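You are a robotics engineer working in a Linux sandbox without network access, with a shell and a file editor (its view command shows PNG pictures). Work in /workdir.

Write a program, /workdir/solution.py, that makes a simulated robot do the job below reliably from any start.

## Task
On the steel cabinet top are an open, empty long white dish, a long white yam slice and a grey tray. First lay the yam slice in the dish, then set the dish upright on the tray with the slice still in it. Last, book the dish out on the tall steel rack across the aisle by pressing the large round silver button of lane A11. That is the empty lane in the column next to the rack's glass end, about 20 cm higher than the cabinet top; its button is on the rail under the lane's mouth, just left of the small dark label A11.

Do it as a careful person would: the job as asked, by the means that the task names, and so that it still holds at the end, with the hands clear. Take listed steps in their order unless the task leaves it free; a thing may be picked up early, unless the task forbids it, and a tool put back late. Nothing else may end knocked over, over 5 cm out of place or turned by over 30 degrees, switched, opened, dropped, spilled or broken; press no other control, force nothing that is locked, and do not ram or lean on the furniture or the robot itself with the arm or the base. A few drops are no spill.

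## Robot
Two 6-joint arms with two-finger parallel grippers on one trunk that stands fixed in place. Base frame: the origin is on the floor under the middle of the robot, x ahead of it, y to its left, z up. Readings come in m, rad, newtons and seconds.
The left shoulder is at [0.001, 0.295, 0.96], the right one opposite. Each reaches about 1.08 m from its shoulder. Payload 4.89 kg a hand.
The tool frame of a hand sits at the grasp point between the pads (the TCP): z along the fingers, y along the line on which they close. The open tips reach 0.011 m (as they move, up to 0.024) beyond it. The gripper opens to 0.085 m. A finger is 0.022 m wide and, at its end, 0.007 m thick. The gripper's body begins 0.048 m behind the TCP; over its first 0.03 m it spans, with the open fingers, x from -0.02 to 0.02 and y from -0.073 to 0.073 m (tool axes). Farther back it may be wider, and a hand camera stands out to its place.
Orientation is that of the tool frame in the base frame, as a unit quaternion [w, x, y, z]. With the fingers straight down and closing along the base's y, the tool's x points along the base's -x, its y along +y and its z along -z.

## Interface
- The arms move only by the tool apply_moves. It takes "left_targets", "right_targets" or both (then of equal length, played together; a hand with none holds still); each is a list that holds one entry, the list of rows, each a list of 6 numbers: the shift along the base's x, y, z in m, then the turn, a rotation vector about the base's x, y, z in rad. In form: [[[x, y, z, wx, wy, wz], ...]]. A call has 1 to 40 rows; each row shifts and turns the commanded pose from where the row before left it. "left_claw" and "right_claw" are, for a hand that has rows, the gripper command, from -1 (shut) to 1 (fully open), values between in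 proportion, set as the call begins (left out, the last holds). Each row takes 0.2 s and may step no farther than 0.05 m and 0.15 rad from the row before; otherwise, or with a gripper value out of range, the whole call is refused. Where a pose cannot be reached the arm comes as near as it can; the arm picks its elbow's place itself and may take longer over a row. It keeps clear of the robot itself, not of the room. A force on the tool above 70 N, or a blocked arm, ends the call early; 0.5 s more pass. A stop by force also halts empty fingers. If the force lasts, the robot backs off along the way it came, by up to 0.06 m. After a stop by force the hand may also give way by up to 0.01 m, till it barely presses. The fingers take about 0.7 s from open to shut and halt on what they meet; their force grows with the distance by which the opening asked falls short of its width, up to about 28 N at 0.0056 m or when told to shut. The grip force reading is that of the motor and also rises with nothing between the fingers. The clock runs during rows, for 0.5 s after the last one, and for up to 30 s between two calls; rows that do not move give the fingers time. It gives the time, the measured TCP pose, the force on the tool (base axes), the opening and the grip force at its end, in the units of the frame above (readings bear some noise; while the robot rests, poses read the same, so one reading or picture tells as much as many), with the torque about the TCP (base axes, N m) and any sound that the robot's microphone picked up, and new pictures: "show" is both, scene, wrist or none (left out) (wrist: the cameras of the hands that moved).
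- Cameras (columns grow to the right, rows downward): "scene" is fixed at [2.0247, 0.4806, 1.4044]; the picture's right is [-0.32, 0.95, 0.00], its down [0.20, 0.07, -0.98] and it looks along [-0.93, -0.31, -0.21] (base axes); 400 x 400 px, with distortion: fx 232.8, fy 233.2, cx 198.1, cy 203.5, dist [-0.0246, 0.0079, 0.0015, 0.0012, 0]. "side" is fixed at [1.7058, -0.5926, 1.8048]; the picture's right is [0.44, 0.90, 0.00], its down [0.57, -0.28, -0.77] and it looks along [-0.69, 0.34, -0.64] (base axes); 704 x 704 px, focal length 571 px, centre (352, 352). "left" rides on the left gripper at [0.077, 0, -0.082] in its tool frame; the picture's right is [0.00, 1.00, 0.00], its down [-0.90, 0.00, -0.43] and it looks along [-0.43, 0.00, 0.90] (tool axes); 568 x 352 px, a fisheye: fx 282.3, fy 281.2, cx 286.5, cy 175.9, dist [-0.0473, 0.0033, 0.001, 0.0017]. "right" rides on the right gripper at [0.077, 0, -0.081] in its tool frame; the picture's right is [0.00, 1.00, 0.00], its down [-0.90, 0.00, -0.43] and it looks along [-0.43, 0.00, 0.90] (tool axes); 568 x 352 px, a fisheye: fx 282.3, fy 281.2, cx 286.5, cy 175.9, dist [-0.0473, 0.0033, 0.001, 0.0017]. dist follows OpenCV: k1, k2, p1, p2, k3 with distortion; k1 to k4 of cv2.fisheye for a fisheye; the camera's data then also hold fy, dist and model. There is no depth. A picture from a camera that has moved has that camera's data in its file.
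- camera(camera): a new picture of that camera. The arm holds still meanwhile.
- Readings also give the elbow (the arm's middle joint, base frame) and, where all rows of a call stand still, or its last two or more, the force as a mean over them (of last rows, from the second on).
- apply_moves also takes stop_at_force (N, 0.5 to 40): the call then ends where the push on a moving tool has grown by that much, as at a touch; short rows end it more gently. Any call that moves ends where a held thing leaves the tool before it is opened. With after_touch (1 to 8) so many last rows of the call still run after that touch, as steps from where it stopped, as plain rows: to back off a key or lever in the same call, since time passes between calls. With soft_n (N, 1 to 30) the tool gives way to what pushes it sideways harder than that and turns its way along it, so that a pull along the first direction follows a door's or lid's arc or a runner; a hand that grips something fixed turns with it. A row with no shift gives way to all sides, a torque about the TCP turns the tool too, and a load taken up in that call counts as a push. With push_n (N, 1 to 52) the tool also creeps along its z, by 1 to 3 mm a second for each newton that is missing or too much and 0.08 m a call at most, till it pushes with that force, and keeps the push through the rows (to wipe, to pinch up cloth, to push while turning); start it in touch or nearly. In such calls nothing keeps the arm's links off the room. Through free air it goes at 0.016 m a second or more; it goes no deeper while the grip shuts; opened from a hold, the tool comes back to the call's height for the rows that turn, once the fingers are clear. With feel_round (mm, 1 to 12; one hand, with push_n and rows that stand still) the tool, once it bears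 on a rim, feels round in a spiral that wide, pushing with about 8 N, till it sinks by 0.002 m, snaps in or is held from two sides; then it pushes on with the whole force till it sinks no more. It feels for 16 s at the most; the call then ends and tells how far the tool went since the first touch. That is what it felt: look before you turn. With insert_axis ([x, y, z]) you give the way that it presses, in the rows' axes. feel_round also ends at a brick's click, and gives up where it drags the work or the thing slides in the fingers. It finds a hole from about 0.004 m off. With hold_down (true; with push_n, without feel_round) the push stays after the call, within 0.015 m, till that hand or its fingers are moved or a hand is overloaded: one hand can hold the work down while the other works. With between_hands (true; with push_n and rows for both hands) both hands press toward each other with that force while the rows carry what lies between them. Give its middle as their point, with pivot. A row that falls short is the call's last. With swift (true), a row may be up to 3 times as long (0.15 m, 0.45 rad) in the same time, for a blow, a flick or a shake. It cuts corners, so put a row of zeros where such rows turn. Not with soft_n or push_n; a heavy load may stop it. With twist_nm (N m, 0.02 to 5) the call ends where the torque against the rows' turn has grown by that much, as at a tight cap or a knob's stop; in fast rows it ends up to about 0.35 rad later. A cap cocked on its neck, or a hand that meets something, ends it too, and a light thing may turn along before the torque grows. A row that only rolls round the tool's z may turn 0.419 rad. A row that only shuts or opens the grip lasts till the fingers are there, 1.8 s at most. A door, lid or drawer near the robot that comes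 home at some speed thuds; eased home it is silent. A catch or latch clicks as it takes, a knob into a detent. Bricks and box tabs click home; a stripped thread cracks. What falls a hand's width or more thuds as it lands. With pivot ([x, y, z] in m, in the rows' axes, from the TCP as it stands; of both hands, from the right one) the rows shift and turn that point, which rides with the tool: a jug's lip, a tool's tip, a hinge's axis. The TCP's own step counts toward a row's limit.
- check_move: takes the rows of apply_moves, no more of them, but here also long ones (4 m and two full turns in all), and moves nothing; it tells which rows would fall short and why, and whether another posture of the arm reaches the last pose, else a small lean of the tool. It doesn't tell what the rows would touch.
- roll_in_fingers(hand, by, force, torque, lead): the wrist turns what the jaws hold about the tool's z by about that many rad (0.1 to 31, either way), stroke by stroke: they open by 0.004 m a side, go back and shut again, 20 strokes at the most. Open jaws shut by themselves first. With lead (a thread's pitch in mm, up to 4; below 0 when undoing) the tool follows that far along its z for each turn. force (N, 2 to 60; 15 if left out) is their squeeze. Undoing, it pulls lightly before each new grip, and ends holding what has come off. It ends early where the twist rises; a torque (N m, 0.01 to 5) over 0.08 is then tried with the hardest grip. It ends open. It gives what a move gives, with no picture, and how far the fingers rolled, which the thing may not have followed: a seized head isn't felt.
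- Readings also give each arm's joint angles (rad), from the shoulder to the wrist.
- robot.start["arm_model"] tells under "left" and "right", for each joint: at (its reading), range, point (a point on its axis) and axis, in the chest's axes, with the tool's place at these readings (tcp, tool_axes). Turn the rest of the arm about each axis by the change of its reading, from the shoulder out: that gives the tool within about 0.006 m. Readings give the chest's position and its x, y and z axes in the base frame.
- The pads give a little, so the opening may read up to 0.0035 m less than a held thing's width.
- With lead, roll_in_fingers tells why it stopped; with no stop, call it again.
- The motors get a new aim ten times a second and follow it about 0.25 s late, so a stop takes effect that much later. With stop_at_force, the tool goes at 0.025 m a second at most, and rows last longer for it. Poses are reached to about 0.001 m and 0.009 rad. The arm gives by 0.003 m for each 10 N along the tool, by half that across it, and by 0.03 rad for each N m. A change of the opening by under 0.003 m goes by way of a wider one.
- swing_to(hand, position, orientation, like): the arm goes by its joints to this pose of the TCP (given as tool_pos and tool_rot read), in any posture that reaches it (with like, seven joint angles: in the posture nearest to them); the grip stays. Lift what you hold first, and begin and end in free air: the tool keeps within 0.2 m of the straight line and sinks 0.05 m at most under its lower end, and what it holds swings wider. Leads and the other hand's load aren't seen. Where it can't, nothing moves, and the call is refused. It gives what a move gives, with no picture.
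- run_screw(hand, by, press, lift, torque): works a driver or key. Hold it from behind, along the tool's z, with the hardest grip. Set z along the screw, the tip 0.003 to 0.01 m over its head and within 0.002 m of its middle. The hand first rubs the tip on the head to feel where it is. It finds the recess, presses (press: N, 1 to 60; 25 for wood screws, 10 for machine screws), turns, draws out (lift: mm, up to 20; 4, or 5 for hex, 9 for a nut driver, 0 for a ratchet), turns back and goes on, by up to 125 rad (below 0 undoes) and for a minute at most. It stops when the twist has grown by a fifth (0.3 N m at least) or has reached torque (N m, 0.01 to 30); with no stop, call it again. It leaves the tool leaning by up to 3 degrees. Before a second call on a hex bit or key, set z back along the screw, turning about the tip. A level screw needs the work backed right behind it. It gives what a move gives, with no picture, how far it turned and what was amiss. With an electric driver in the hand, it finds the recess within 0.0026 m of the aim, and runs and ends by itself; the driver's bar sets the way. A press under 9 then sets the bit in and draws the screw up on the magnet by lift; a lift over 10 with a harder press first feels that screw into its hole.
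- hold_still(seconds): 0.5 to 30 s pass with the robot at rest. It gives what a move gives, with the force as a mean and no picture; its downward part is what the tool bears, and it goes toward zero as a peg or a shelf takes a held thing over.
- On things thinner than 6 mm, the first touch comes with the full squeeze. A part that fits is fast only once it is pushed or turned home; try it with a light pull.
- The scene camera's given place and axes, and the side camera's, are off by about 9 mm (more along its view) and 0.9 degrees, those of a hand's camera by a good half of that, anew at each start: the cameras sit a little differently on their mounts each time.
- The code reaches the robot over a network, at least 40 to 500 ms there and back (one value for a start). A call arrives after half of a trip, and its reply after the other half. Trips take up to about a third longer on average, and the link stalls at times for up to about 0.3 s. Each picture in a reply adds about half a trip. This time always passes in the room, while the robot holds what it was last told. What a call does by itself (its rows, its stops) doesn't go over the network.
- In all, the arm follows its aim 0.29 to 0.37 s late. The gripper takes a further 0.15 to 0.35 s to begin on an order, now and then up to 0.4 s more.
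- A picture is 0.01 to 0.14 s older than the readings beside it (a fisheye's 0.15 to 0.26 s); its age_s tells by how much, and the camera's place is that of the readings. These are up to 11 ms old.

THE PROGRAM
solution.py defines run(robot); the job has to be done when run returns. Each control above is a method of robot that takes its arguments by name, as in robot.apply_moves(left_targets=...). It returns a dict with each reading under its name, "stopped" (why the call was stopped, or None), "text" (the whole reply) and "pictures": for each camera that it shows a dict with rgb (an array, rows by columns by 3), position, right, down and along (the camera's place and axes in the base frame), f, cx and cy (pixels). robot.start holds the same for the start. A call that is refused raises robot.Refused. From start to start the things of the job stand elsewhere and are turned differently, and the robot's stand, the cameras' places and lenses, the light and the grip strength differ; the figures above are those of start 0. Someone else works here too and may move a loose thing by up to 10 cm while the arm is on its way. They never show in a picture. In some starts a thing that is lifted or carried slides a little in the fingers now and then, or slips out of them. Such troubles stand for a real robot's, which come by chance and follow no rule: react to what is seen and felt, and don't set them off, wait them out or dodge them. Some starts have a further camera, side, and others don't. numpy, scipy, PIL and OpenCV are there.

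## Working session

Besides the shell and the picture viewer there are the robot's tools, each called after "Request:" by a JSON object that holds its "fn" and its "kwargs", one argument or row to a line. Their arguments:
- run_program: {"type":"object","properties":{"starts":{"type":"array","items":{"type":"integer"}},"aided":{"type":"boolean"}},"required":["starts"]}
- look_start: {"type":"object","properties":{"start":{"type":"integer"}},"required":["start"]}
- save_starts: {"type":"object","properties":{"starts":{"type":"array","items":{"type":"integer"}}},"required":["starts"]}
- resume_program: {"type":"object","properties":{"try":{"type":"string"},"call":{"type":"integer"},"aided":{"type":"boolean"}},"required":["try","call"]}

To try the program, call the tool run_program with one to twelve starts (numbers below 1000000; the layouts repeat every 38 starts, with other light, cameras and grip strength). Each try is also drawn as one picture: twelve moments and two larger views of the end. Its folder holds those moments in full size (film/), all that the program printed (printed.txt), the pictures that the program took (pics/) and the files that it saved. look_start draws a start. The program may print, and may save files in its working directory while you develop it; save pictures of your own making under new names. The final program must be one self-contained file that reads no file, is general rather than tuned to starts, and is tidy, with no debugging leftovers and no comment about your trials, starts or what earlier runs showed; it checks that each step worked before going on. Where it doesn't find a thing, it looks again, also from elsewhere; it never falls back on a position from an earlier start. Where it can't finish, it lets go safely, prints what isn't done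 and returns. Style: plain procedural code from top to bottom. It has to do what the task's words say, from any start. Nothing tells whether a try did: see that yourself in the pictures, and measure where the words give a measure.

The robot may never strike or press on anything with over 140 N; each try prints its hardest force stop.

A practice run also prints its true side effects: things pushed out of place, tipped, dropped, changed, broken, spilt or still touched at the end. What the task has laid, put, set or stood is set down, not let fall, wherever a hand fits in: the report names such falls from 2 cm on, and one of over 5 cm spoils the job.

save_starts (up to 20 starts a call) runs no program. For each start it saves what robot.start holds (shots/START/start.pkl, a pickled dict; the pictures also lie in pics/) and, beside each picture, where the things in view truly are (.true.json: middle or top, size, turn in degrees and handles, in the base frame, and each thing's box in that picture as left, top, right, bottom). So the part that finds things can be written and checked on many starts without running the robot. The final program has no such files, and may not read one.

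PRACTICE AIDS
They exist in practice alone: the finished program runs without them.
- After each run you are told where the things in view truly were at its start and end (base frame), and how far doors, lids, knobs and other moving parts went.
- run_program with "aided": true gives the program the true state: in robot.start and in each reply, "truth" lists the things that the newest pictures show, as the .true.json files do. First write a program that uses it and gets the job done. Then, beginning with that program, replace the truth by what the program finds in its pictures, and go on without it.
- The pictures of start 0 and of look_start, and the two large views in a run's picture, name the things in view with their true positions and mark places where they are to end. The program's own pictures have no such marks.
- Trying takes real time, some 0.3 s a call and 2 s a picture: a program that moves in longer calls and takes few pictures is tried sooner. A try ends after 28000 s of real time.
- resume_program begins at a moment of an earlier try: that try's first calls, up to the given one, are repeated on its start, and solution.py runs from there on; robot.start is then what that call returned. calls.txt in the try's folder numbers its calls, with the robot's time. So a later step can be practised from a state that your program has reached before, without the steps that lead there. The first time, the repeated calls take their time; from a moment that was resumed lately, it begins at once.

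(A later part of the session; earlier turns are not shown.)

```bash
cd /workdir && ls && wc -l src/*.py hook.py dev.py && cat src/10_base.py src/20_vision.py
```

```text
build.sh
dev.py
ex1.py
ex2.py
ex3.py
hook.py
lib0.py
mount_true.pkl
pics
runs
sheet.py
shots
solution.py
src
start0
t.py
tab.py
v
vis0.py
  122 src/10_base.py
  245 src/20_vision.py
   86 src/30_rack.py
   54 src/40_moves.py
  315 src/50_table.py
  103 src/60_button.py
  162 src/aided.py
   66 hook.py
   41 dev.py
 1194 total
import itertools

import cv2
import numpy as np
from scipy.optimize import least_squares
from scipy.spatial.transform import Rotation

UP = np.array([0.0, 0.0, 1.0])
SHOULDER = {"left": np.array([0.06, 0.42, 0.96]), "right": np.array([0.06, -0.42, 0.96])}
UPPER_ARM, FOREARM, WRIST_OFFSET, WRIST_LINK, HAND_LENGTH = 0.425, 0.392, 0.134, 0.1, 0.242
FULL_OPENING, SHUT_TIPS = 0.085, 0.024
CAMERA = np.array([0.077, 0.0, -0.082])
TOP = 0.94


class Stuck(Exception):
    """The job cannot go on."""


def euler(yaw, pitch=0.0, roll=0.0):
    angles = np.stack(np.broadcast_arrays(yaw, pitch, roll), axis=-1)
    return Rotation.from_euler("ZYX", angles).as_matrix()


def frame(position, rotation):
    position = np.asarray(position, float)
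    pose = np.zeros(np.broadcast_shapes(position.shape[:-1], rotation.shape[:-2]) + (4, 4))
    pose[..., :3, :3], pose[..., :3, 3], pose[..., 3, 3] = rotation, position, 1.0
    return pose


def shifted(pose, shift):
    return frame(pose[..., :3, 3] + shift, pose[..., :3, :3])


def pointing(yaw, pitch=0.0, roll=0.0):
    return euler(yaw, -np.asarray(pitch), roll) @ np.diag([-1.0, 1.0, -1.0])


def carried(pose, points):
    return np.asarray(points) @ pose[:3, :3].T + pose[:3, 3]


def heading(pose):
    return np.arctan2(pose[1, 0], pose[0, 0])


def wrapped(angle):
    return (angle + np.pi) % (2 * np.pi) - np.pi


def unit(v):
    return v / (np.linalg.norm(v, axis=-1, keepdims=True) + 1e-12)


def grid(*values):
    return np.array(list(itertools.product(*values)), float).T


def arm_angles(hand, poses):
    side = 1.0 if hand == "right" else -1.0
    along = poses[..., :3, 2]
    wrist = poses[..., :3, 3] - HAND_LENGTH * along - SHOULDER[hand]
    radius = np.maximum(np.hypot(wrist[..., 0], wrist[..., 1]), WRIST_OFFSET)
    bearing = np.arctan2(wrist[..., 1], wrist[..., 0]) - side * np.arcsin(WRIST_OFFSET / radius)
    ahead = np.stack([np.cos(bearing), np.sin(bearing), 0 * bearing], axis=-1)
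    across = np.cross(UP, ahead)
    link = unit(np.cross(along, across))
    end = wrist - WRIST_LINK * link
    span = np.hypot(np.sum(end * ahead, axis=-1), end[..., 2])
    swing = -side * np.arcsin(np.clip(np.sum(along * across, axis=-1), -1, 1))
    spin = side * np.arctan2(np.sum(link * poses[..., :3, 1], axis=-1), -np.sum(link * poses[..., :3, 0], axis=-1))
    return span, swing, spin


def in_reach(hand, poses, spare=0.0):
    span, swing, spin = arm_angles(hand, poses)
    return (span < UPPER_ARM + FOREARM - 0.002 - spare) & (span > 0.22) & (np.abs(swing) < 1.2) & (np.abs(spin) < 3.02 - 5 * spare)


def tool_pose(job, hand):
    w, x, y, z = job["now"][hand + "_tool_rot"]
    return frame(job["now"][hand + "_tool_pos"], Rotation.from_quat([x, y, z, w]).as_matrix())


def path_between(hand, start, goal, step=0.04, turn=0.12, pivot=np.zeros(3)):
    x, y, z, w = Rotation.from_matrix(goal[:3, :3] @ start[:3, :3].T).as_quat()
    short = wrapped(2 * np.arctan2(z, w))
    first, last = carried(start, pivot), carried(goal, pivot)
    for yaw in (short, short - np.copysign(2 * np.pi, short)):
        lean = Rotation.from_matrix(euler(-yaw) @ goal[:3, :3] @ start[:3, :3].T).as_rotvec()
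        angle = abs(yaw) + np.linalg.norm(lean)
        length = np.linalg.norm(last - first) + angle * np.linalg.norm(pivot)
        count = int(np.ceil(max(length / step, angle / turn, 1)))
        share = np.arange(count + 1) / count
        if count > 2:
            share = np.r_[0, 0.3 / count, share[1:-1], 1 - 0.3 / count, 1]
        rotations = euler(share * yaw) @ Rotation.from_rotvec(np.outer(share, lean)).as_matrix() @ start[:3, :3]
        path = frame(first + np.outer(share, last - first) - rotations @ pivot, rotations)
        spin = arm_angles(hand, path)[2]
        if in_reach(hand, path[2:]).all() and np.abs(np.diff(spin)).max() < 1.5:
            return path
    return None


def rows_of(path):
    turns = Rotation.from_matrix(path[1:, :3, :3] @ path[:-1, :3, :3].transpose(0, 2, 1)).as_rotvec()
    return np.c_[np.diff(path[:, :3, 3], axis=0), turns].tolist()


def play(job, hand, rows, opening=None, **options):
    if opening is not None:
        options[hand + "_claw"] = 2 * opening / FULL_OPENING - 1
    for first in range(0, len(rows), 40):
        job["now"] = job["robot"].apply_moves(**{hand + "_targets": [rows[first:first + 40]]}, **options)
        if job["now"]["stopped"]:
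            return False
    return True


def pause(job, hand, rows=2, opening=None):
    return play(job, hand, [[0.0] * 6] * rows, opening)


def polyline(corners, spacing, contrast):
    """Evenly spread outline points: place, direction, and whether the inside is brighter (1), darker (-1) or either."""
    corners = np.asarray(corners, float)
    run_length = np.r_[0, np.cumsum(np.linalg.norm(np.diff(corners, axis=0), axis=1))]
    count = max(2, round(run_length[-1] / spacing))
    at = (np.arange(count) + 0.5) * run_length[-1] / count
    points = np.stack([np.interp(at, run_length, column) for column in corners.T], axis=1)
    return np.c_[points, unit(np.diff(corners, axis=0))[np.searchsorted(run_length, at) - 1], np.full(count, contrast)]


def rounded_outline(length, width, radius, height, spacings, contrast):
    """A rectangle with round corners; spacings are those on its ends and on its long sides."""
    sides = []
    for k, (x, y) in enumerate([(1, 1), (-1, 1), (-1, -1), (1, -1)]):
        angles = np.linspace(0, np.pi / 2, 9) + k * np.pi / 2
        sides.append(np.c_[x * (length / 2 - radius) + radius * np.cos(angles),
                           y * (width / 2 - radius) + radius * np.sin(angles), np.full(9, height)])
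    return np.concatenate([polyline(np.r_[sides[k - 1][4:], sides[k][:5]], spacings[k % 2], contrast) for k in range(4)])


def slice_outline():
    """The cut face of the slice: an arc along the skin, two flat ends and a shallow V."""
    x = np.linspace(0.0924, -0.0924, 13)
    arc = np.c_[x, 0.0239 - 0.021 * (x / 0.0924) ** 2, np.full(13, 0.024)]
    rest = np.r_[arc[-1:], [[-0.0924, -0.0186, 0.024], [0, -0.0245, 0.024], [0.0924, -0.0186, 0.024]], arc[:1]]
    return np.r_[polyline(arc, 0.005, 1), polyline(rest[:2], 0.0025, 1),
                 polyline(rest[1:4], 0.005, 1), polyline(rest[3:], 0.0025, 1)]


def pad_outline():
    """The edges of the two open pads that the hand camera sees against the room, in the tool's frame."""
    inner, angles = FULL_OPENING / 2, np.radians(np.r_[np.linspace(36, 90, 4), np.linspace(90, 180, 6)])
    x = np.repeat([0.0065, -0.0065], [4, 6]) + 0.0045 * np.cos(angles)
    face = np.r_[np.c_[x, np.full(10, inner), 0.0055 + 0.0045 * np.sin(angles)], [[-0.011, inner, -0.025]]]
    one = np.r_[polyline([face[0] + [0, 0.0065, 0], face[0] + [0, 0.001, 0]], 0.0004, -1), polyline(face, 0.0018, -1)]
    return np.r_[one, one * [1, -1, 1, -1, 1, -1, 1]]


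SIZE = {"slice": (0.186, 0.051, 0.024), "dish": (0.295, 0.098, 0.036), "tray": (0.38, 0.27, 0.02)}
OUTLINE = {
    "slice": slice_outline(),
    "dish": np.r_[rounded_outline(0.295, 0.0985, 0.027, 0.036, (0.005, 0.011), 0),
                  rounded_outline(0.286, 0.09, 0.025, 0.036, (0.005, 0.011), -1)],
    "tray": rounded_outline(0.378, 0.269, 0.023, 0.019, (0.008, 0.01), 0),
}


def nudged(pose, change):
    """The pose shifted along and turned about its own axes."""
    return pose @ frame(change[:3], Rotation.from_rotvec(change[3:]).as_matrix())


def make_view(picture, reading, hand):
    camera = frame(picture["position"], np.array([picture["right"], picture["down"], picture["along"]]).T)
    return {"picture": picture, "camera": camera, "tool": tool_pose({"now": reading}, hand),
            "opening": reading[hand + "_opening"], "blockers": [],
            "image": cv2.GaussianBlur(picture["rgb"].astype(np.float32), (0, 0), 0.7)}


def project(view, points, camera=None):
    picture, camera = view["picture"], view["camera"] if camera is None else camera
    ray = (points - camera[:3, 3]) @ camera[:3, :3]
    radius = np.hypot(ray[..., 0], ray[..., 1]) + 1e-12
    angle = np.arctan2(radius, ray[..., 2])
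    bent = angle * np.polyval(np.r_[picture["dist"][::-1], 1], np.minimum(angle, 1.3) ** 2)
    return ray[..., :2] * (bent / radius)[..., None] * [picture["f"], picture["fy"]] + [picture["cx"], picture["cy"]]


def sample(image, pixels):
    return cv2.remap(image, pixels.astype(np.float32), None, cv2.INTER_LINEAR, borderMode=cv2.BORDER_REPLICATE)


def crossing(view, points, pose, axis, level):
    """Where the sight lines to the points cross a plane of the pose's frame, and whether that is before them."""
    eye = (view["camera"][:3, 3] - pose[:3, 3]) @ pose[:3, :3]
    ray = (points - view["camera"][:3, 3]) @ pose[:3, :3]
    share = (level - eye[axis]) / (ray[..., axis] + 1e-12)
    return eye + share[..., None] * ray, (share > 0) & (share < 1)


def visible(view, points):
    """Which points are in the picture and not behind the gripper or a thing that it holds."""
    picture, pixels = view["picture"], project(view, points)
    height, width = picture["rgb"].shape[:2]
    seen = (pixels > 4).all(axis=-1) & (pixels < [width - 5, height - 5]).all(axis=-1)
    seen &= np.hypot(pixels[..., 0] - picture["cx"], pixels[..., 1] - picture["cy"]) < 0.96 * picture["f"]
    inner, tip = view["opening"] / 2, 0.025 - 0.014 * (view["opening"] / FULL_OPENING) ** 2
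    for level in (0.012, -0.012):
        hit, before = crossing(view, points, view["tool"], 0, level)
        side, depth = np.abs(hit[..., 1]) - inner, tip - hit[..., 2]
        finger = (side > -0.002) & (depth > -0.002) & (side < 0.011 + 0.8 * np.maximum(depth - 0.012, 0))
        seen &= ~(before & (finger | ((depth > 0.05) & (np.abs(hit[..., 1]) < 0.085))))
    for name, pose in view["blockers"]:
        length, width, height = SIZE[name]
        for level in (0.0, height):
            hit, before = crossing(view, points, pose, 2, level)
            seen &= ~(before & (np.abs(hit[..., 0]) < length / 2 + 0.002) & (np.abs(hit[..., 1]) < width / 2 + 0.002))
    return seen


def nearest_edges(image, pixels, ahead, contrast, search):
    """For each outline point, the picture's best edge across the outline: its normal, offset and strength."""
    tangent = unit(ahead - pixels)
    normal = tangent[:, ::-1] * [1, -1]
    steps = np.arange(-search - 1, search + 1.1, 0.5)
    line = pixels[:, None] + steps[:, None] * normal[:, None]
    profile = sum(sample(image, line + k * tangent[:, None]) for k in (-1.5, 0, 1.5)) / 3
    slope = profile[:, 2:] - profile[:, :-2]
    strength = np.sqrt(np.mean(slope ** 2, axis=-1)) * (contrast[:, None] * slope.sum(axis=-1) >= 0)
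    peak = (strength[:, 1:-1] >= strength[:, :-2]) & (strength[:, 1:-1] > strength[:, 2:])
    best = 1 + np.argmax(peak * np.sqrt(strength[:, 1:-1]) * np.exp(-0.5 * (steps[2:-2] / search) ** 2), axis=1)
    before, at, after = (strength[np.arange(len(best)), best + k] for k in (-1, 0, 1))
    fraction = np.clip(0.5 * (after - before) / (2 * at - before - after + 1e-6), -0.5, 0.5)
    return normal, steps[best + 1] + 0.5 * fraction, at * peak.any(axis=1)


def fit_outline(views, outline, pixels_of, mask_of, spread, searches, bloom=0.3):
    """Fits a change of pose (spread is its prior) that lays the outline on the edges in all views.

    Bright faces look larger than they are; bloom is the prior of that growth, in pixels.
    Gives the change and, by view and point, whether the point lies on an edge and whether it could be seen."""
    points = np.r_[outline[:, :3], outline[:, :3] + 0.0005 * outline[:, 3:6]]
    count, scaled = len(outline), np.zeros(len(spread))
    for search in searches:
        pixels = np.array([pixels_of(view, points, scaled * spread) for view in views])
        mask = np.array([mask_of(view, outline[:, :3], scaled * spread) for view in views])
        normal, offset, strength = map(np.array, zip(*(
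            nearest_edges(view["image"], at[:count], at[count:], outline[:, 6], search) for view, at in zip(views, pixels))))
        moved = np.array([[pixels_of(view, outline[:, :3], (scaled + 0.01 * step) * spread) for view in views]
                          for step in np.eye(len(spread))])
        slopes = np.sum((moved - pixels[:, :count]) * normal, axis=-1).reshape(len(spread), -1).T / 0.01
        slopes = np.c_[slopes, bloom * np.tile(outline[:, 6], len(views))]
        trust, scale = (mask * np.clip(strength / 6, 0, 1)).ravel() ** 2, max(0.7, search / 4)
        gaps = np.zeros(offset.size)
        for _ in range(8):
            weighted = slopes.T * trust / (scale ** 2 + gaps ** 2)
            step = np.linalg.solve(weighted @ slopes + np.eye(len(spread) + 1), weighted @ offset.ravel() - np.r_[scaled, 0])
            gaps = offset.ravel() - slopes @ step
        scaled += step[:-1]
    on_edge = (np.abs(gaps.reshape(offset.shape)) < 1.2) & (strength > 2.0)
    return scaled * spread, on_edge & mask, mask


def mount_error(views):
    """How the hand camera really sits, from where the open fingers' pads show in its pictures."""
    mount = np.mean([np.linalg.inv(view["tool"]) @ view["camera"] for view in views], axis=0)
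    mean = dict(views[0], image=np.mean([view["image"] for view in views], axis=0))
    spread, results = np.array([0.003, 0.003, 0.004, 0.005, 0.005, 0.005]), []
    for first in grid([-0.005, 0, 0.005], [-0.005, 0, 0.005], [0], [0], [0], [0]).T:
        change, on_edge, _ = fit_outline(
            [mean], pad_outline(), lambda view, points, change: project(view, points, nudged(mount, first + change)),
            lambda view, points, change: np.ones(len(points), bool), spread, (12, 8, 4, 2, 2), 0.0)
        results.append((on_edge.mean(), first + change))
    return max(results, key=lambda result: result[0])


def edge_map(views, centre, half, cell):
    """The edges that the views show on the level plane through centre, as complex numbers of twice their angle."""
    steps = (np.arange(-2 * half, 2 * half + 2) - 0.5) * cell / 2
    points = centre + np.stack(np.broadcast_arrays(steps[None], steps[:, None], 0.0), axis=-1)
    size, total, count = (2 * half + 1,) * 2, 0.0, 0.0
    for view in views:
        flat = cv2.GaussianBlur(sample(view["image"], project(view, points)), (0, 0), 0.8)
        slope = cv2.Sobel(flat, -1, 1, 0, scale=1 / 8) + 1j * cv2.Sobel(flat, -1, 0, 1, scale=1 / 8)
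        doubled = np.mean(slope ** 2, axis=-1)
        doubled /= np.abs(doubled) + 3.0 ** 2
        seen = visible(view, points[::2, ::2])
        total += seen[..., None] * cv2.resize(np.dstack([doubled.real, doubled.imag]), size, interpolation=cv2.INTER_AREA)
        count += seen
    return cv2.GaussianBlur((total / np.maximum(count, 1)[..., None]).astype(np.float32), (0, 0), 0.7)


def candidates(views, name, centre, reach, keep):
    """The level poses within reach of centre at which the thing's outline best matches the edges."""
    outline, cell = OUTLINE[name], 0.003
    radius = int(np.abs(outline[:, :2]).max(axis=0) @ [1, 0.4] / cell) + 2
    half = int(reach / cell)
    edges = edge_map(views, centre + outline[0, 2] * UP, half + radius, cell)
    yaws, scores = np.radians(np.arange(0, 360 if name == "slice" else 180, 3)), []
    for yaw in yaws:
        column, row = (np.round(outline[:, :3] @ euler(yaw).T / cell).astype(int) + radius).T[:2]
        angle = 2 * (yaw + np.arctan2(outline[:, 4], outline[:, 3]))
        template = np.zeros((2 * radius + 1, 2 * radius + 1, 2), np.float32)
        np.add.at(template, (row, column), -np.c_[np.cos(angle), np.sin(angle)])
        scores.append(cv2.matchTemplate(edges, template, cv2.TM_CCORR))
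    scores, poses = np.array(scores), []
    for _ in range(keep):
        turn, row, column = np.unravel_index(np.argmax(scores), scores.shape)
        poses.append(frame(centre + cell * np.array([column - half, row - half, 0]), euler(yaws[turn])))
        scores[np.arange(turn - 4, turn + 5) % len(yaws), max(row - 5, 0):row + 6, max(column - 5, 0):column + 6] = -np.inf
    return poses


LEVEL = np.array([0.01, 0.01, 0.0002, 0.001, 0.001, 0.1])
ANY_TILT = np.array([0.01, 0.01, 0.01, 0.1, 0.1, 0.1])


def refined(views, name, pose, spread=LEVEL, searches=(8, 5, 3, 3)):
    """The pose fitted to the views, the share of its seen outline that lies on edges, and the share that is seen."""
    change, on_edge, mask = fit_outline(
        views, OUTLINE[name], lambda view, points, change: project(view, carried(nudged(pose, change), points)),
        lambda view, points, change: visible(view, carried(nudged(pose, change), points)), spread, searches)
    seen = mask.any(axis=0)
    support = np.sum(on_edge.sum(axis=0) / np.maximum(mask.sum(axis=0), 1)) / max(seen.sum(), 1)
    return nudged(pose, change), support, seen.mean()


IN_HAND = np.array([0.008, 0.0015, 0.008, 0.02, 0.08, 0.02])


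def in_hand(view, name, expected):
    """The pose of the held thing, which may have slid along, down or round in the fingers, and the fit's support."""
    fits = []
    for along, down, tilt in grid([0, -0.01, 0.01], [0, 0.008], [0, -0.12, 0.12]).T:
        pose, support, _ = refined([view], name, nudged(expected, [along, 0, -down, 0, tilt, 0]), IN_HAND, (12, 8, 5, 3, 3))
        change = np.linalg.inv(expected) @ pose
        fits.append((support - 2 * np.linalg.norm(change[:3, 3]) - 0.2 * abs(change[2, 0]), pose))
    support, pose = max(fits, key=lambda fit: fit[0])
    return pose, support


def tilt_of(pose):
    return np.arccos(np.clip(pose[2, 2], -1, 1))


def quality(fit):
    _, support, seen = fit
    return support * np.sqrt(seen)


def search(views, name, centre, reach):
    """The best fit of the thing lying level within reach of centre."""
    return max((refined(views, name, pose) for pose in candidates(views, name, centre, reach, 6)), key=quality)


def search_tilted(views, name, centre, reach):
    """The best fit of the thing where it may rest on or lean against another."""
    fits = []
    for height in (0.008, 0.022, 0.036):
        for pose in candidates(views[-1:], name, np.r_[centre[:2], TOP + height], reach, 2):
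            for roll, pitch in ((0, 0), (0, 0.2), (0, -0.2), (0.4, 0), (-0.4, 0)):
                fits.append(refined(views, name, nudged(pose, [0, 0, 0, roll, pitch, 0]), ANY_TILT, (12, 8, 5, 3, 3, 3)))
    return max(fits, key=quality)
```

```bash
cd /workdir && cat src/30_rack.py src/40_moves.py src/60_button.py
```

```text
RAIL_PITCH, RAIL_HEIGHT = 0.105, 0.020
LANE_LEVEL = TOP + 0.2
LABEL_TO_BUTTON = np.array([-0.0475, 0.001, -0.0175])


def wall_frame(position, yaw):
    """A frame on an upright face that is seen looking along yaw: x to the right, y down, z into the face."""
    return frame(position, euler(yaw) @ np.array([[0.0, 0, 1], [-1, 0, 0], [0, -1, 0]]))


def rack_corner(views):
    """Where the rail at the lane's level meets the rack's left end, from views above one another, or None.

    The front is the upright plane on which the level edges of all views fall into step with the rails' pitch."""
    eye, phases = views[0]["camera"][:3, 3] * [1, 1, 0], 35
    bearings, ranges = np.radians(np.arange(-60, 140, 1.5)), np.geomspace(0.25, 1.3, 110)
    rays = np.c_[np.cos(bearings), np.sin(bearings), 0 * bearings]
    heights = LANE_LEVEL + RAIL_PITCH * (np.arange(7 * phases + 1) - 0.5) / phases - 3.5 * RAIL_PITCH
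    edges, count = 0.0, 0.0
    for view in views:
        camera, slopes = view["camera"][:3, 3], np.linspace(-2.5, 2.5, 2501)
        fan = camera + rays[:, None] + slopes[:, None] * UP
        at = np.clip(np.searchsorted(slopes, (heights - camera[2]) / ranges[:, None]), 0, len(slopes) - 1)
        step = np.abs(np.diff(sample(view["image"][..., 1], project(view, fan))[:, at]))
        seen = visible(view, fan)[:, at[:, 1:]]
        step = step / (step + 10.0)
        step -= np.sum(step * seen, axis=-1, keepdims=True) / np.maximum(seen.sum(axis=-1, keepdims=True), 1)
        edges += (step * seen).reshape(len(rays), len(ranges), 7, phases).sum(axis=2)
        count += seen.sum(axis=-1) / phases
    half = round(RAIL_HEIGHT / 2 / RAIL_PITCH * phases)
    rails = (np.roll(edges, half, axis=-1) + np.roll(edges, -half, axis=-1)) / 2 / np.maximum(count, 7)[..., None]
    best = (0.0,)
    for yaw, distance in grid(np.radians(np.arange(0, 130, 1.0)), ranges[:85]).T:
        reach = distance / np.maximum(np.cos(bearings - yaw), 0.01)
        hits = np.flatnonzero(reach < ranges[-1])
        along = rails[hits, np.searchsorted(ranges * 1.0076, reach[hits])]
        scores = np.sum(along * np.abs(along), axis=0)
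        phase = np.argmax(scores)
        if scores[phase] > best[0]:
            best = (scores[phase], yaw, reach, hits, along[:, phase], phase)
    _, yaw, reach, hits, along, phase = best
    end = hits[np.argmax(np.cumsum(along - 0.4 * np.percentile(along, 85)))]
    job_log(best[0],np.percentile(along,85))
    return wall_frame(eye + reach[end] * rays[end] + (LANE_LEVEL + RAIL_PITCH * (phase / phases - 0.5)) * UP, yaw)


LABEL_CELL = 0.0004


def label_template():
    """The label A11 with a strip of rail round it, drawn from its strokes in mm."""
    one = np.array([[-1.1, -2.2], [0.85, -3.1], [0.85, 2.8], [-1.0, 2.8], [2.8, 2.8]])
    strokes = [[[-8.3, 3.1], [-5.9, -3.1], [-5.5, -3.1], [-3.0, 3.1]], [[-7.3, 0.9], [-4.0, 0.9]], one, one + [5.55, 0]]
    drawing = np.full((164, 268), 255, np.uint8)
    drawing[19:145, 18:250] = 0
    cv2.polylines(drawing, [np.round(np.array(stroke) * 10 + [134, 82]).astype(np.int32) for stroke in strokes], False, 255, 13)
    return cv2.resize(cv2.GaussianBlur(drawing.astype(np.float32), (0, 0), 5.5), (67, 41), interpolation=cv2.INTER_AREA)


def find_label(view, wall, reach):
    """Where A11 reads best near the wall frame's origin, and how well its worst character matches there."""
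    template, grey, best = label_template(), view["picture"]["rgb"].mean(axis=-1, dtype=np.float32), (-1.0, None)
    columns, rows = np.round(np.array(reach) / LABEL_CELL).astype(int)
    x, y = np.meshgrid(np.arange(-columns - 33, columns + 34), np.arange(-rows - 20, rows + 21))
    eye = view["camera"][:3, 3]
    for scale in np.geomspace(0.85, 1.18, 11):
        points = carried(wall, np.stack([x, y, 0 * x], axis=-1) * LABEL_CELL)
        points = wall[:3, 3] + (points - wall[:3, 3]) / scale
        flat = sample(grey, project(view, points))
        scores = cv2.matchTemplate(flat, template, cv2.TM_CCOEFF_NORMED) + 0.05
        for left, right in ((9, 29), (28, 43), (42, 58)):
            character = cv2.matchTemplate(flat[9:-9, left:right - 67], template[9:-9, left:right], cv2.TM_CCOEFF_NORMED)
            scores = np.minimum(scores, cv2.dilate(character, np.ones((2, 2))))
        row, column = np.unravel_index(np.argmax(scores), scores.shape)
        if scores[row, column] > best[0]:
            best = (scores[row, column], eye + scale * (points[row + 20, column + 33] - eye))
    return frame(best[1], wall[:3, :3]), best[0]


def sight_crossing(eyes, points):
    """The point on the last sight line that comes nearest to the first one."""
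    first, last = unit(np.subtract(points, eyes))
    shares = np.linalg.lstsq(np.c_[first, -last], eyes[1] - eyes[0], rcond=None)[0]
    return eyes[1] + shares[1] * last


def way_to(job, hand, goals, **pace):
    """A path to the first of the goals that the arm can follow without meeting the robot, or None."""
    goals = np.reshape(goals, (-1, 4, 4))
    for goal in goals[in_reach(hand, goals)][:30]:
        path = path_between(hand, tool_pose(job, hand), goal, **pace)
        if path is None:
            continue
        probes = np.unique(np.linspace(0, len(path) - 1, min(len(path), 41)).round().astype(int))
        if "fall short" not in job["robot"].check_move(**{hand + "_targets": [rows_of(path[probes])]})["text"]:
            return path
    return None


def go(job, hand, goals, opening=None, touch=None, **pace):
    """Goes to the first goal with a free way, stopping at a push of touch newtons; True where it arrives."""
    path = way_to(job, hand, goals, **pace)
    options = {} if touch is None else {"stop_at_force": touch}
    return path is not None and play(job, hand, rows_of(path), opening, **options)


def slide(job, hand, shift, step, touch=None):
    """A short straight move."""
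    count = int(np.ceil(np.linalg.norm(shift) / step + 1e-6))
    options = {} if touch is None else {"stop_at_force": touch}
    return play(job, hand, [[*(np.asarray(shift) / count), 0.0, 0.0, 0.0]] * count, **options)


def backed(pose, distance):
    """The pose drawn back along its fingers."""
    return shifted(pose, -distance * pose[..., :3, 2])


def camera_at(eye, rotation):
    """The tool pose that puts the hand's camera at eye."""
    return frame(eye - rotation @ CAMERA, rotation)


def snap(job, hand):
    """Lets the arm settle and takes a picture with its camera."""
    play(job, hand, [[0.0] * 6] * 2, show="wrist")
    view = make_view(job["now"]["pictures"][hand], job["now"], hand)
    view["camera"] = view["camera"] @ job["mount"][hand]
    return view


def calibrate(job, hand, views):
    """Corrects these views, and all later ones of this hand, for how its camera sits on the mount."""
    support, error = mount_error(views)
    if support > 0.7:
        job["mount"][hand] = nudged(job["mount"][hand], error)
        for view in views:
            view["camera"] = nudged(view["camera"], error)


def face(job, target, wall, distance):
    """A view of the target on the rack from that distance in front of it, or None."""
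    yaw, pitch, spin = grid(np.radians([0, -12, -24, -36]), np.radians([90, 78, 66]), np.radians([0, -45, -90, 45]))
    sight = pointing(np.arctan2(wall[1, 2], wall[0, 2]) + yaw, pitch) @ euler(spin)
    goals = camera_at(target - distance * sight[:, :, 2], sight @ euler(0, 0.3))
    _, swing, wrist_spin = arm_angles("left", goals)
    cost = np.abs(yaw) + np.abs(pitch - np.pi / 2) + 0.15 * np.abs(wrist_spin) + 3 * np.maximum(0, swing - 0.85)
    return snap(job, "left") if go(job, "left", goals[np.argsort(cost)], FULL_OPENING, touch=10) else None


def find_lane(job):
    """The frame of the label A11: the rack is found from afar, then its rail is read from the end inward."""
    for place in ([0.42, 0.25], [0.46, 0.15]):
        views = []
        for height, azimuth in ((1.36, 25), (1.36, 65), (1.28, 65), (1.28, 25)):
            rotations = pointing(np.radians(azimuth), np.radians([50, 42]))
            if go(job, "left", camera_at(np.r_[place, height], rotations), FULL_OPENING):
                views.append(snap(job, "left"))
        if not views:
            continue
        calibrate(job, "left", views)
        corner = rack_corner(views)
        if corner is None:
            continue
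        for along in (0.06, -0.12, 0.24):
            wall = nudged(corner, [along, 0, 0, 0, 0, 0])
            view = face(job, wall[:3, 3], wall, 0.26)
            if view is not None:
                label, match = find_label(view, wall, (0.15, 0.025))
                if match > 0.83:
                    return label
    raise Stuck("the label of lane A11 was not found")


def aim_at_button(job, label):
    """Brings the fingers before the button; gives the label's frame as measured from two sides, or None."""
    first = face(job, label[:3, 3], label, 0.2)
    if first is None:
        return None
    label, first_match = find_label(first, label, (0.02, 0.02))
    inward = label[:3, 2]
    yaw, pitch, spin = grid(np.radians([0, -8, -16]), np.radians([90, 82, 74]), np.radians([0, -45, -90, 45]))
    rotations = pointing(np.arctan2(inward[1], inward[0]) + yaw, pitch) @ euler(spin)
    press = backed(frame(carried(label, LABEL_TO_BUTTON), rotations), SHUT_TIPS)
    _, swing, wrist_spin = arm_angles("left", press)
    cost = np.abs(yaw) + np.abs(pitch - np.pi / 2) + 0.1 * np.abs(wrist_spin) + 3 * np.maximum(0, swing - 1.0)
    press = press[np.argsort(cost)]
    press = press[in_reach("left", shifted(press, 0.025 * inward))]
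    if first_match < 0.8 or not go(job, "left", shifted(press, -0.04 * inward), touch=10):
        return None
    second = snap(job, "left")
    again, second_match = find_label(second, label, (0.025, 0.025))
    place = sight_crossing([first["camera"][:3, 3], second["camera"][:3, 3]], [label[:3, 3], again[:3, 3]])
    if second_match < 0.75 or np.linalg.norm(place - label[:3, 3]) > 0.03:
        return None
    return frame(place, label[:3, :3])


def press_button(job, label):
    """Pushes the shut fingertips onto the button in small steps until it is home; True where it gave way."""
    inward = label[:3, 2]
    touching = backed(frame(carried(label, LABEL_TO_BUTTON), tool_pose(job, "left")[:3, :3]), SHUT_TIPS)
    pause(job, "left", 1, 0.0)
    if not go(job, "left", shifted(touching, -0.012 * inward), touch=3, step=0.004):
        return False
    pause(job, "left", 3)
    free, clicked, depths = np.array(job["now"]["left_contact_force"]), False, []
    for _ in range(24):
        play(job, "left", [[*(0.0012 * inward), 0.0, 0.0, 0.0]] + [[0.0] * 6] * 3)
        push = (free - job["now"]["left_contact_force"]) @ inward
        clicked |= "click" in str(job["now"].get("heard"))
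        if push > 1.0:
            depths.append(job["now"]["left_tool_pos"] @ inward)
        if push > 7.0:
            return clicked or depths[-1] - depths[0] > 0.003
    return clicked


def book_out(job):
    label = find_lane(job)
    for _ in range(3):
        measured = aim_at_button(job, label)
        pressed = measured is not None and press_button(job, measured)
        slide(job, "left", -0.08 * label[:3, 2], 0.01)
        if pressed:
            job["done"] = 3
            return
    raise Stuck("the button did not give way")


def run(robot):
    steps = ["the slice is not in the dish", "the dish is not on the tray", "lane A11 is not booked out"]
    job = {"robot": robot, "now": robot.start, "mount": {"left": np.eye(4), "right": np.eye(4)},
           "held": None, "failed": {"slice": [], "dish": []}, "done": 0}
    try:
        fill_and_serve(job)
        book_out(job)
        print("Done: the slice is in the dish, the dish is on the tray and lane A11 is booked out.")
    except (Stuck, robot.Refused) as trouble:
        let_go(job)
        print(f"Not done ({trouble}):", "; ".join(steps[job["done"]:]))
```

```bash
cd /workdir && cat src/50_table.py
```

```text
DESTINATION = {"slice": "dish", "dish": "tray"}
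HELD_OPENING = {"slice": (0.036, 0.056), "dish": (0.0025, 0.009)}
CARRY_HEIGHT = {"slice": 0.047, "dish": 0.04}
FLOOR_THICKNESS = 0.004
WALL_LEAN = 0.315


def rest(job):
    return go(job, "right", frame([0.5, -0.5, 1.3], pointing(0.0)), FULL_OPENING)


def survey(job, names, turn=0.0):
    """Sweeps the right hand's camera over the cabinet top and notes roughly where the named things are."""
    views = []
    for azimuth, radius, height, pitch in ((10, 0.38, 1.33, 5), (-28, 0.38, 1.33, 5), (-65, 0.38, 1.33, 5),
                                           (-40, 0.62, 1.27, 10), (-5, 0.65, 1.25, 15)):
        yaw = np.radians(azimuth) + turn
        place = SHOULDER["right"] * [1, 1, 0] + [radius * np.cos(yaw), radius * np.sin(yaw), height]
        if go(job, "right", frame(place, pointing(yaw, np.radians(pitch))), FULL_OPENING):
            views.append(snap(job, "right"))
    if not views:
        raise Stuck("the right arm cannot look over the cabinet")
    calibrate(job, "right", views)
    for name in names:
        job[name] = search(views, name, np.array([0.65, -0.55, TOP]), 0.56)[0]


def look_at(job, target, distance, aside, least_pitch):
    """A view of the target from above, or None where the arm cannot give one."""
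    dx, dy, _ = target - SHOULDER["right"]
    rotations = pointing(np.arctan2(dy, dx) + aside, np.radians(least_pitch + np.array([0, 10, 20, 30, 40, -10, -20])))
    goals = camera_at(target - distance * rotations @ [-np.sin(0.25), 0, np.cos(0.25)], rotations)
    goals = goals[in_reach("right", goals, 0.01) & (goals[:, 2, 3] > TOP + 0.12)]
    if go(job, "right", goals, FULL_OPENING) or (rest(job) and go(job, "right", goals)):
        return snap(job, "right")
    return None


def look_closely(job, name, views):
    """Measures the thing near its last known place, adding views from other sides until the fit is clear."""
    fit, own = (None, 0.0, 0.0), []
    for aside, least_pitch in ((0.0, 0), (0.6, 15), (-0.6, 15)):
        centre = np.r_[job[name][:2, 3], min(job[name][2, 3], TOP + 2 * FLOOR_THICKNESS)]
        if not own and views and visible(views[-1], carried(job[name], OUTLINE[name][:, :3])).mean() > 0.95 \
                and np.linalg.norm(views[-1]["camera"][:3, 3] - centre) < 0.36:
            view = views[-1]
        else:
            view = look_at(job, centre, 0.4 if name == "tray" else 0.32, aside, least_pitch)
        if view is None:
            continue
        own.append(view)
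        views.append(view)
        fit = search(own, name, centre, 0.2)
        if fit[1] < 0.8 and len(own) > 1 and name != "tray":
            tilted = search_tilted(own, name, centre, 0.2)
            fit = tilted if quality(tilted) > quality(fit) + 0.1 else fit
        if quality(fit) > 0.55:
            job[name] = fit[0]
        if fit[1] > 0.8 and fit[2] > 0.8:
            return True
    return fit[1] > 0.65 and fit[2] > 0.7


def locate(job, name, views):
    """Finds the thing where it was last, or else anywhere on the cabinet top."""
    if look_closely(job, name, views):
        return
    for turn in (0.15, -0.15):
        survey(job, [name], turn)
        if look_closely(job, name, []):
            return
    raise Stuck(f"the {name} was not found")


def still_there(job, view, name):
    """Checks from close by that the thing has stayed where it was seen, and sharpens its pose."""
    pose, support, seen = refined([view], name, job[name], LEVEL, (12, 8, 5, 3, 3))
    change = np.linalg.inv(job[name]) @ pose
    there = support > 0.6 and seen > 0.08 and np.linalg.norm(change[:3, 3]) < 0.01 and abs(heading(change)) < 0.06
    if there:
        job[name] = pose
    return there


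def slice_in_dish(job):
    inside = np.linalg.inv(job["dish"]) @ job["slice"]
    return np.all(np.abs(inside[:3, 3]) < [0.05, 0.02, 0.016]) and abs(inside[1, 0]) < 0.3 and tilt_of(inside) < 0.2


def dish_on_tray(job):
    on_tray = np.linalg.inv(job["tray"]) @ job["dish"]
    foot = carried(on_tray, grid([-0.128, 0.128], [-0.032, 0.032], [0]).T)
    return np.all(np.abs(foot) < [0.176, 0.12, 0.013]) and tilt_of(on_tray) < 0.07


def slice_grips(job):
    """Tool poses across the slice's width, in its frame, with their costs; fingers keep off the dish's wall."""
    flip, pitch, roll, along = grid([0, np.pi], np.radians([0, -10, 10, -20, 20, -30, 30]),
                                    np.radians([0, -6, 6, -12, 12]), [0, -0.02, 0.02, -0.04, 0.04])
    rotations = pointing(flip, pitch, roll)
    tips = 0.006 + 0.011 * np.abs(np.sin(pitch)) + 0.035 * np.abs(np.sin(roll))
    grips = frame(np.c_[along, 0 * along, tips] - 0.02 * rotations[:, :, 2], rotations)
    corners = np.c_[grid([-0.011, 0.011], [-0.04, -0.031, 0.031, 0.04], [0.018]).T, np.ones(8)]
    fingers = np.linalg.inv(job["dish"]) @ job["slice"] @ grips @ corners.T
    outside = np.maximum(np.abs(fingers[:, 0]) - SIZE["dish"][0] / 2, np.abs(fingers[:, 1]) - SIZE["dish"][1] / 2)
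    in_wall = np.minimum(0.007 - np.abs(outside + 0.003), SIZE["dish"][2] - fingers[:, 2]).max(axis=1)
    cost = np.abs(pitch) + 3 * np.abs(roll) + 12 * np.abs(along) + 150 * np.maximum(in_wall, 0)
    clear = (grips @ np.r_[CAMERA, 1])[:, 2] > 0.065
    return grips[clear], cost[clear]


def dish_grips(job):
    """Tool poses that pinch the middle of a long wall, in the dish's frame, with their costs."""
    side, flip, pitch = grid([0, np.pi], [0, np.pi], np.radians([0, -8, 8, -16, 16, -24, 24, -32, 32, -40, 40]))
    wall = frame(np.zeros(3), euler(side)) @ frame([0, -0.0462, SIZE["dish"][2]], euler(0, 0, WALL_LEAN))
    rotations = pointing(flip, pitch)
    grips = wall @ frame(-0.010 * UP - 0.013 * rotations[:, :, 2], rotations)
    crowding = np.sign(grips[:, 1, 3]) * (np.linalg.inv(job["dish"]) @ job["slice"])[1, 3]
    clear = (grips @ np.r_[CAMERA, 1])[:, 2] > 0.072
    return grips[clear], (0.8 * np.abs(pitch) + 25 * crowding)[clear]


def spots_for(name):
    """The poses in which the thing may be set down, in the frame of its destination, with their costs."""
    if name == "slice":
        return frame(FLOOR_THICKNESS * UP, euler(np.array([0, np.pi]))), np.zeros(2)
    shares = [0, -0.5, 0.5, -0.8, 0.8, -1, 1]
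    end, angle, along, across = grid([0, np.pi], np.radians([0, -10, 10, -20, 20, -28, 28]), shares, shares)
    cos, sin = np.abs(np.cos(angle)), np.abs(np.sin(angle))
    room = np.c_[0.157 - 0.1325 * cos - 0.034 * sin, 0.097 - 0.1325 * sin - 0.034 * cos]
    offset = np.c_[along, across] * room
    cost = 0.5 * np.abs(angle) + np.sum(0.004 / (0.012 + room - np.abs(offset)), axis=1)
    return frame(np.c_[offset, np.full(len(end), FLOOR_THICKNESS)], euler(end + angle)), cost


def workable(poses, spare):
    """Whether the right arm reaches the poses, also raised and drawn back."""
    return (in_reach("right", poses, spare) & in_reach("right", shifted(poses, 0.04 * UP), spare / 2)
            & in_reach("right", backed(poses, 0.06), spare / 2))


def plan(job, name, grips, grip_cost, spare):
    """The cheapest pair of a grip and a spot that the arm can do, or None."""
    spots, spot_cost = spots_for(name)
    pick, place = job[name] @ grips, job[DESTINATION[name]] @ spots @ grips[:, None]
    first_spin, (span, _, spin) = arm_angles("right", pick)[2][:, None], arm_angles("right", place)
    cost = (grip_cost[:, None] + spot_cost + 0.03 * np.abs(first_spin) + 0.04 * np.abs(spin - first_spin)
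            + 8 * np.maximum(0, span - 0.78))
    cost[~workable(place, spare)] = np.inf
    if not job["held"]:
        cost[~workable(pick, 2 * spare)] = np.inf
    grip, spot = np.unravel_index(np.argmin(cost), cost.shape)
    return (grips[grip], spots[spot]) if np.isfinite(cost[grip, spot]) else None


def holds(job, name):
    """Whether the thing is between the fingers; where it is, its pose follows the tool."""
    narrowest, widest = HELD_OPENING[name]
    held = narrowest < job["now"]["right_opening"] < widest
    job["held"] = name if held else None
    job[name] = tool_pose(job, "right") @ np.linalg.inv(job["grip"])
    return held


def back_off(job, opening):
    """Opens the fingers and draws them back clear of what they held."""
    job["held"] = None
    pause(job, "right", 5, opening)
    slide(job, "right", -0.05 * tool_pose(job, "right")[:3, 2], 0.01)


def pick_up(job, name):
    """Grips the thing and lifts it to carrying height; False where it has to be looked for again."""
    grips, costs = slice_grips(job) if name == "slice" else dish_grips(job)
    for failed in job["failed"][name]:
        costs = costs + 0.5 * (np.abs(grips - failed).max(axis=(1, 2)) < 0.001)
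    planned = plan(job, name, grips, costs, 0.002) or plan(job, name, grips, costs, 0.0)
    if planned is None:
        raise Stuck(f"the {name} cannot be brought to the {DESTINATION[name]}: out of reach")
    grip = job["grip"] = planned[0]
    if not go(job, "right", backed(job[name] @ grip, 0.06), FULL_OPENING if name == "slice" else 0.015):
        job["failed"][name].append(grip)
        return False
    view = snap(job, "right")
    if not (still_there(job, view, name) and (name == "slice" or still_there(job, view, "slice"))):
        return False
    by_dish = np.all(np.abs(np.linalg.inv(job["dish"]) @ job["slice"])[:2, 3] < [0.19, 0.1])
    opening = 0.015 if name == "dish" else 0.061 if by_dish else 0.07
    if go(job, "right", backed(job[name] @ grip, 0.04), opening) and pause(job, "right"):
        go(job, "right", job[name] @ grip, touch=5, step=0.005)
    if np.linalg.norm(tool_pose(job, "right")[:3, 3] - (job[name] @ grip)[:3, 3]) < 0.011:
        job["grip"] = np.linalg.inv(job[name]) @ tool_pose(job, "right")
        pause(job, "right", 1, 0.0)
        pause(job, "right")
        if holds(job, name):
            lowest = job[name][2, 3] - abs(job[name][2, 0]) * SIZE[name][0] / 2
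            slide(job, "right", max(TOP + CARRY_HEIGHT[name] - lowest, 0.015) * UP, 0.01)
            return holds(job, name)
    job["failed"][name].append(grip)
    back_off(job, opening)
    return False


def check_hold(job, name):
    """A view with the thing in hand, from which its grip is corrected for any slide; None where it is lost."""
    view = snap(job, "right")
    if not holds(job, name):
        return None
    pose, support = in_hand(view, name, job[name])
    change = np.linalg.inv(job[name]) @ pose
    if name == "dish":
        change[0, 3] = 0.0
    if support > 0.7 and (np.linalg.norm(change[:3, 3]) > 0.004 or tilt_of(change) > 0.05):
        job[name] = job[name] @ change
        job["grip"] = np.linalg.inv(job[name]) @ view["tool"]
    view["blockers"].append((name, job[name]))
    return view


def carry_to(job, name, pose):
    """Carries the held thing to carrying height over the pose."""
    goal = shifted(pose, (CARRY_HEIGHT[name] - FLOOR_THICKNESS) * UP) @ job["grip"]
    arrived = go(job, "right", goal, step=0.02, turn=0.1, pivot=np.linalg.inv(job["grip"])[:3, 3])
    return holds(job, name) and arrived


def find_destination(job, name):
    """Looks for a destination that has been moved, by carrying the held thing to and fro over its last place."""
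    target, middle, views = DESTINATION[name], tool_pose(job, "right"), []
    for along, across in ((-0.12, 0), (0, 0.07), (0.12, 0), (0, -0.07)):
        shift = euler(heading(middle)) @ [along, across, 0]
        if go(job, "right", shifted(middle, np.outer([1, 0.6, 0.3], shift)), step=0.02):
            views.append(check_hold(job, name))
        if not holds(job, name):
            return False
    if not views:
        return False
    pose, support, seen = search(views, target, job[target][:3, 3], 0.12)
    if support > 0.6 and seen > 0.4:
        job[target] = pose
    return support > 0.6 and seen > 0.4


def lower(job, name, depth):
    """Lowers the held thing until it bears, by depth at most, and tells how far it went."""
    height = tool_pose(job, "right")[2, 3]
    slide(job, "right", -depth * UP, 0.003, touch=4 if name == "slice" else 6)
    return height - tool_pose(job, "right")[2, 3]


def release(job, name):
    holds(job, name)
    back_off(job, job["now"]["right_opening"] + (0.007 if name == "slice" else 0.01))


def deliver(job, name):
    """Sets the held thing down on its destination; where that fails, it goes back to where it came from."""
    target, origin = DESTINATION[name], frame(np.r_[job[name][:2, 3], TOP + FLOOR_THICKNESS], euler(heading(job[name])))
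    if check_hold(job, name) is None:
        return
    for _ in range(4):
        planned = plan(job, name, job["grip"][None], np.zeros(1), 0.001) or plan(job, name, job["grip"][None], np.zeros(1), 0.0)
        if planned is None or not carry_to(job, name, job[target] @ planned[1]):
            break
        view = check_hold(job, name)
        if view is None:
            break
        if still_there(job, view, target):
            if not carry_to(job, name, job[target] @ planned[1]):
                continue
            gap = job[name][2, 3] - (job[target] @ planned[1])[2, 3]
            sunk = lower(job, name, gap + 0.01)
            if sunk > gap - 0.009 or not holds(job, name):
                release(job, name)
                return
            slide(job, "right", sunk * UP, 0.01)
        if not find_destination(job, name):
            break
    if holds(job, name):
        carry_to(job, name, origin)
    let_go(job)


def let_go(job):
    """Sets down whatever the right hand holds, right where it is."""
    if job["held"]:
        name = job["held"]
        lower(job, name, job[name][2, 3] - TOP + 0.01)
        release(job, name)


def fill_and_serve(job):
    """Brings the slice into the dish and the dish onto the tray, looking before and after each move."""
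    survey(job, SIZE)
    for _ in range(12):
        views = []
        locate(job, "dish", views)
        locate(job, "slice", views)
        name = "slice"
        job["done"] = 0
        if slice_in_dish(job):
            job["done"] = 1
            locate(job, "tray", views)
            if dish_on_tray(job):
                job["done"] = 2
                rest(job)
                return
            name = "dish"
        if pick_up(job, name):
            deliver(job, name)
        if name == "dish":
            job["slice"] = job["dish"].copy()
    raise Stuck("too many tries")
```

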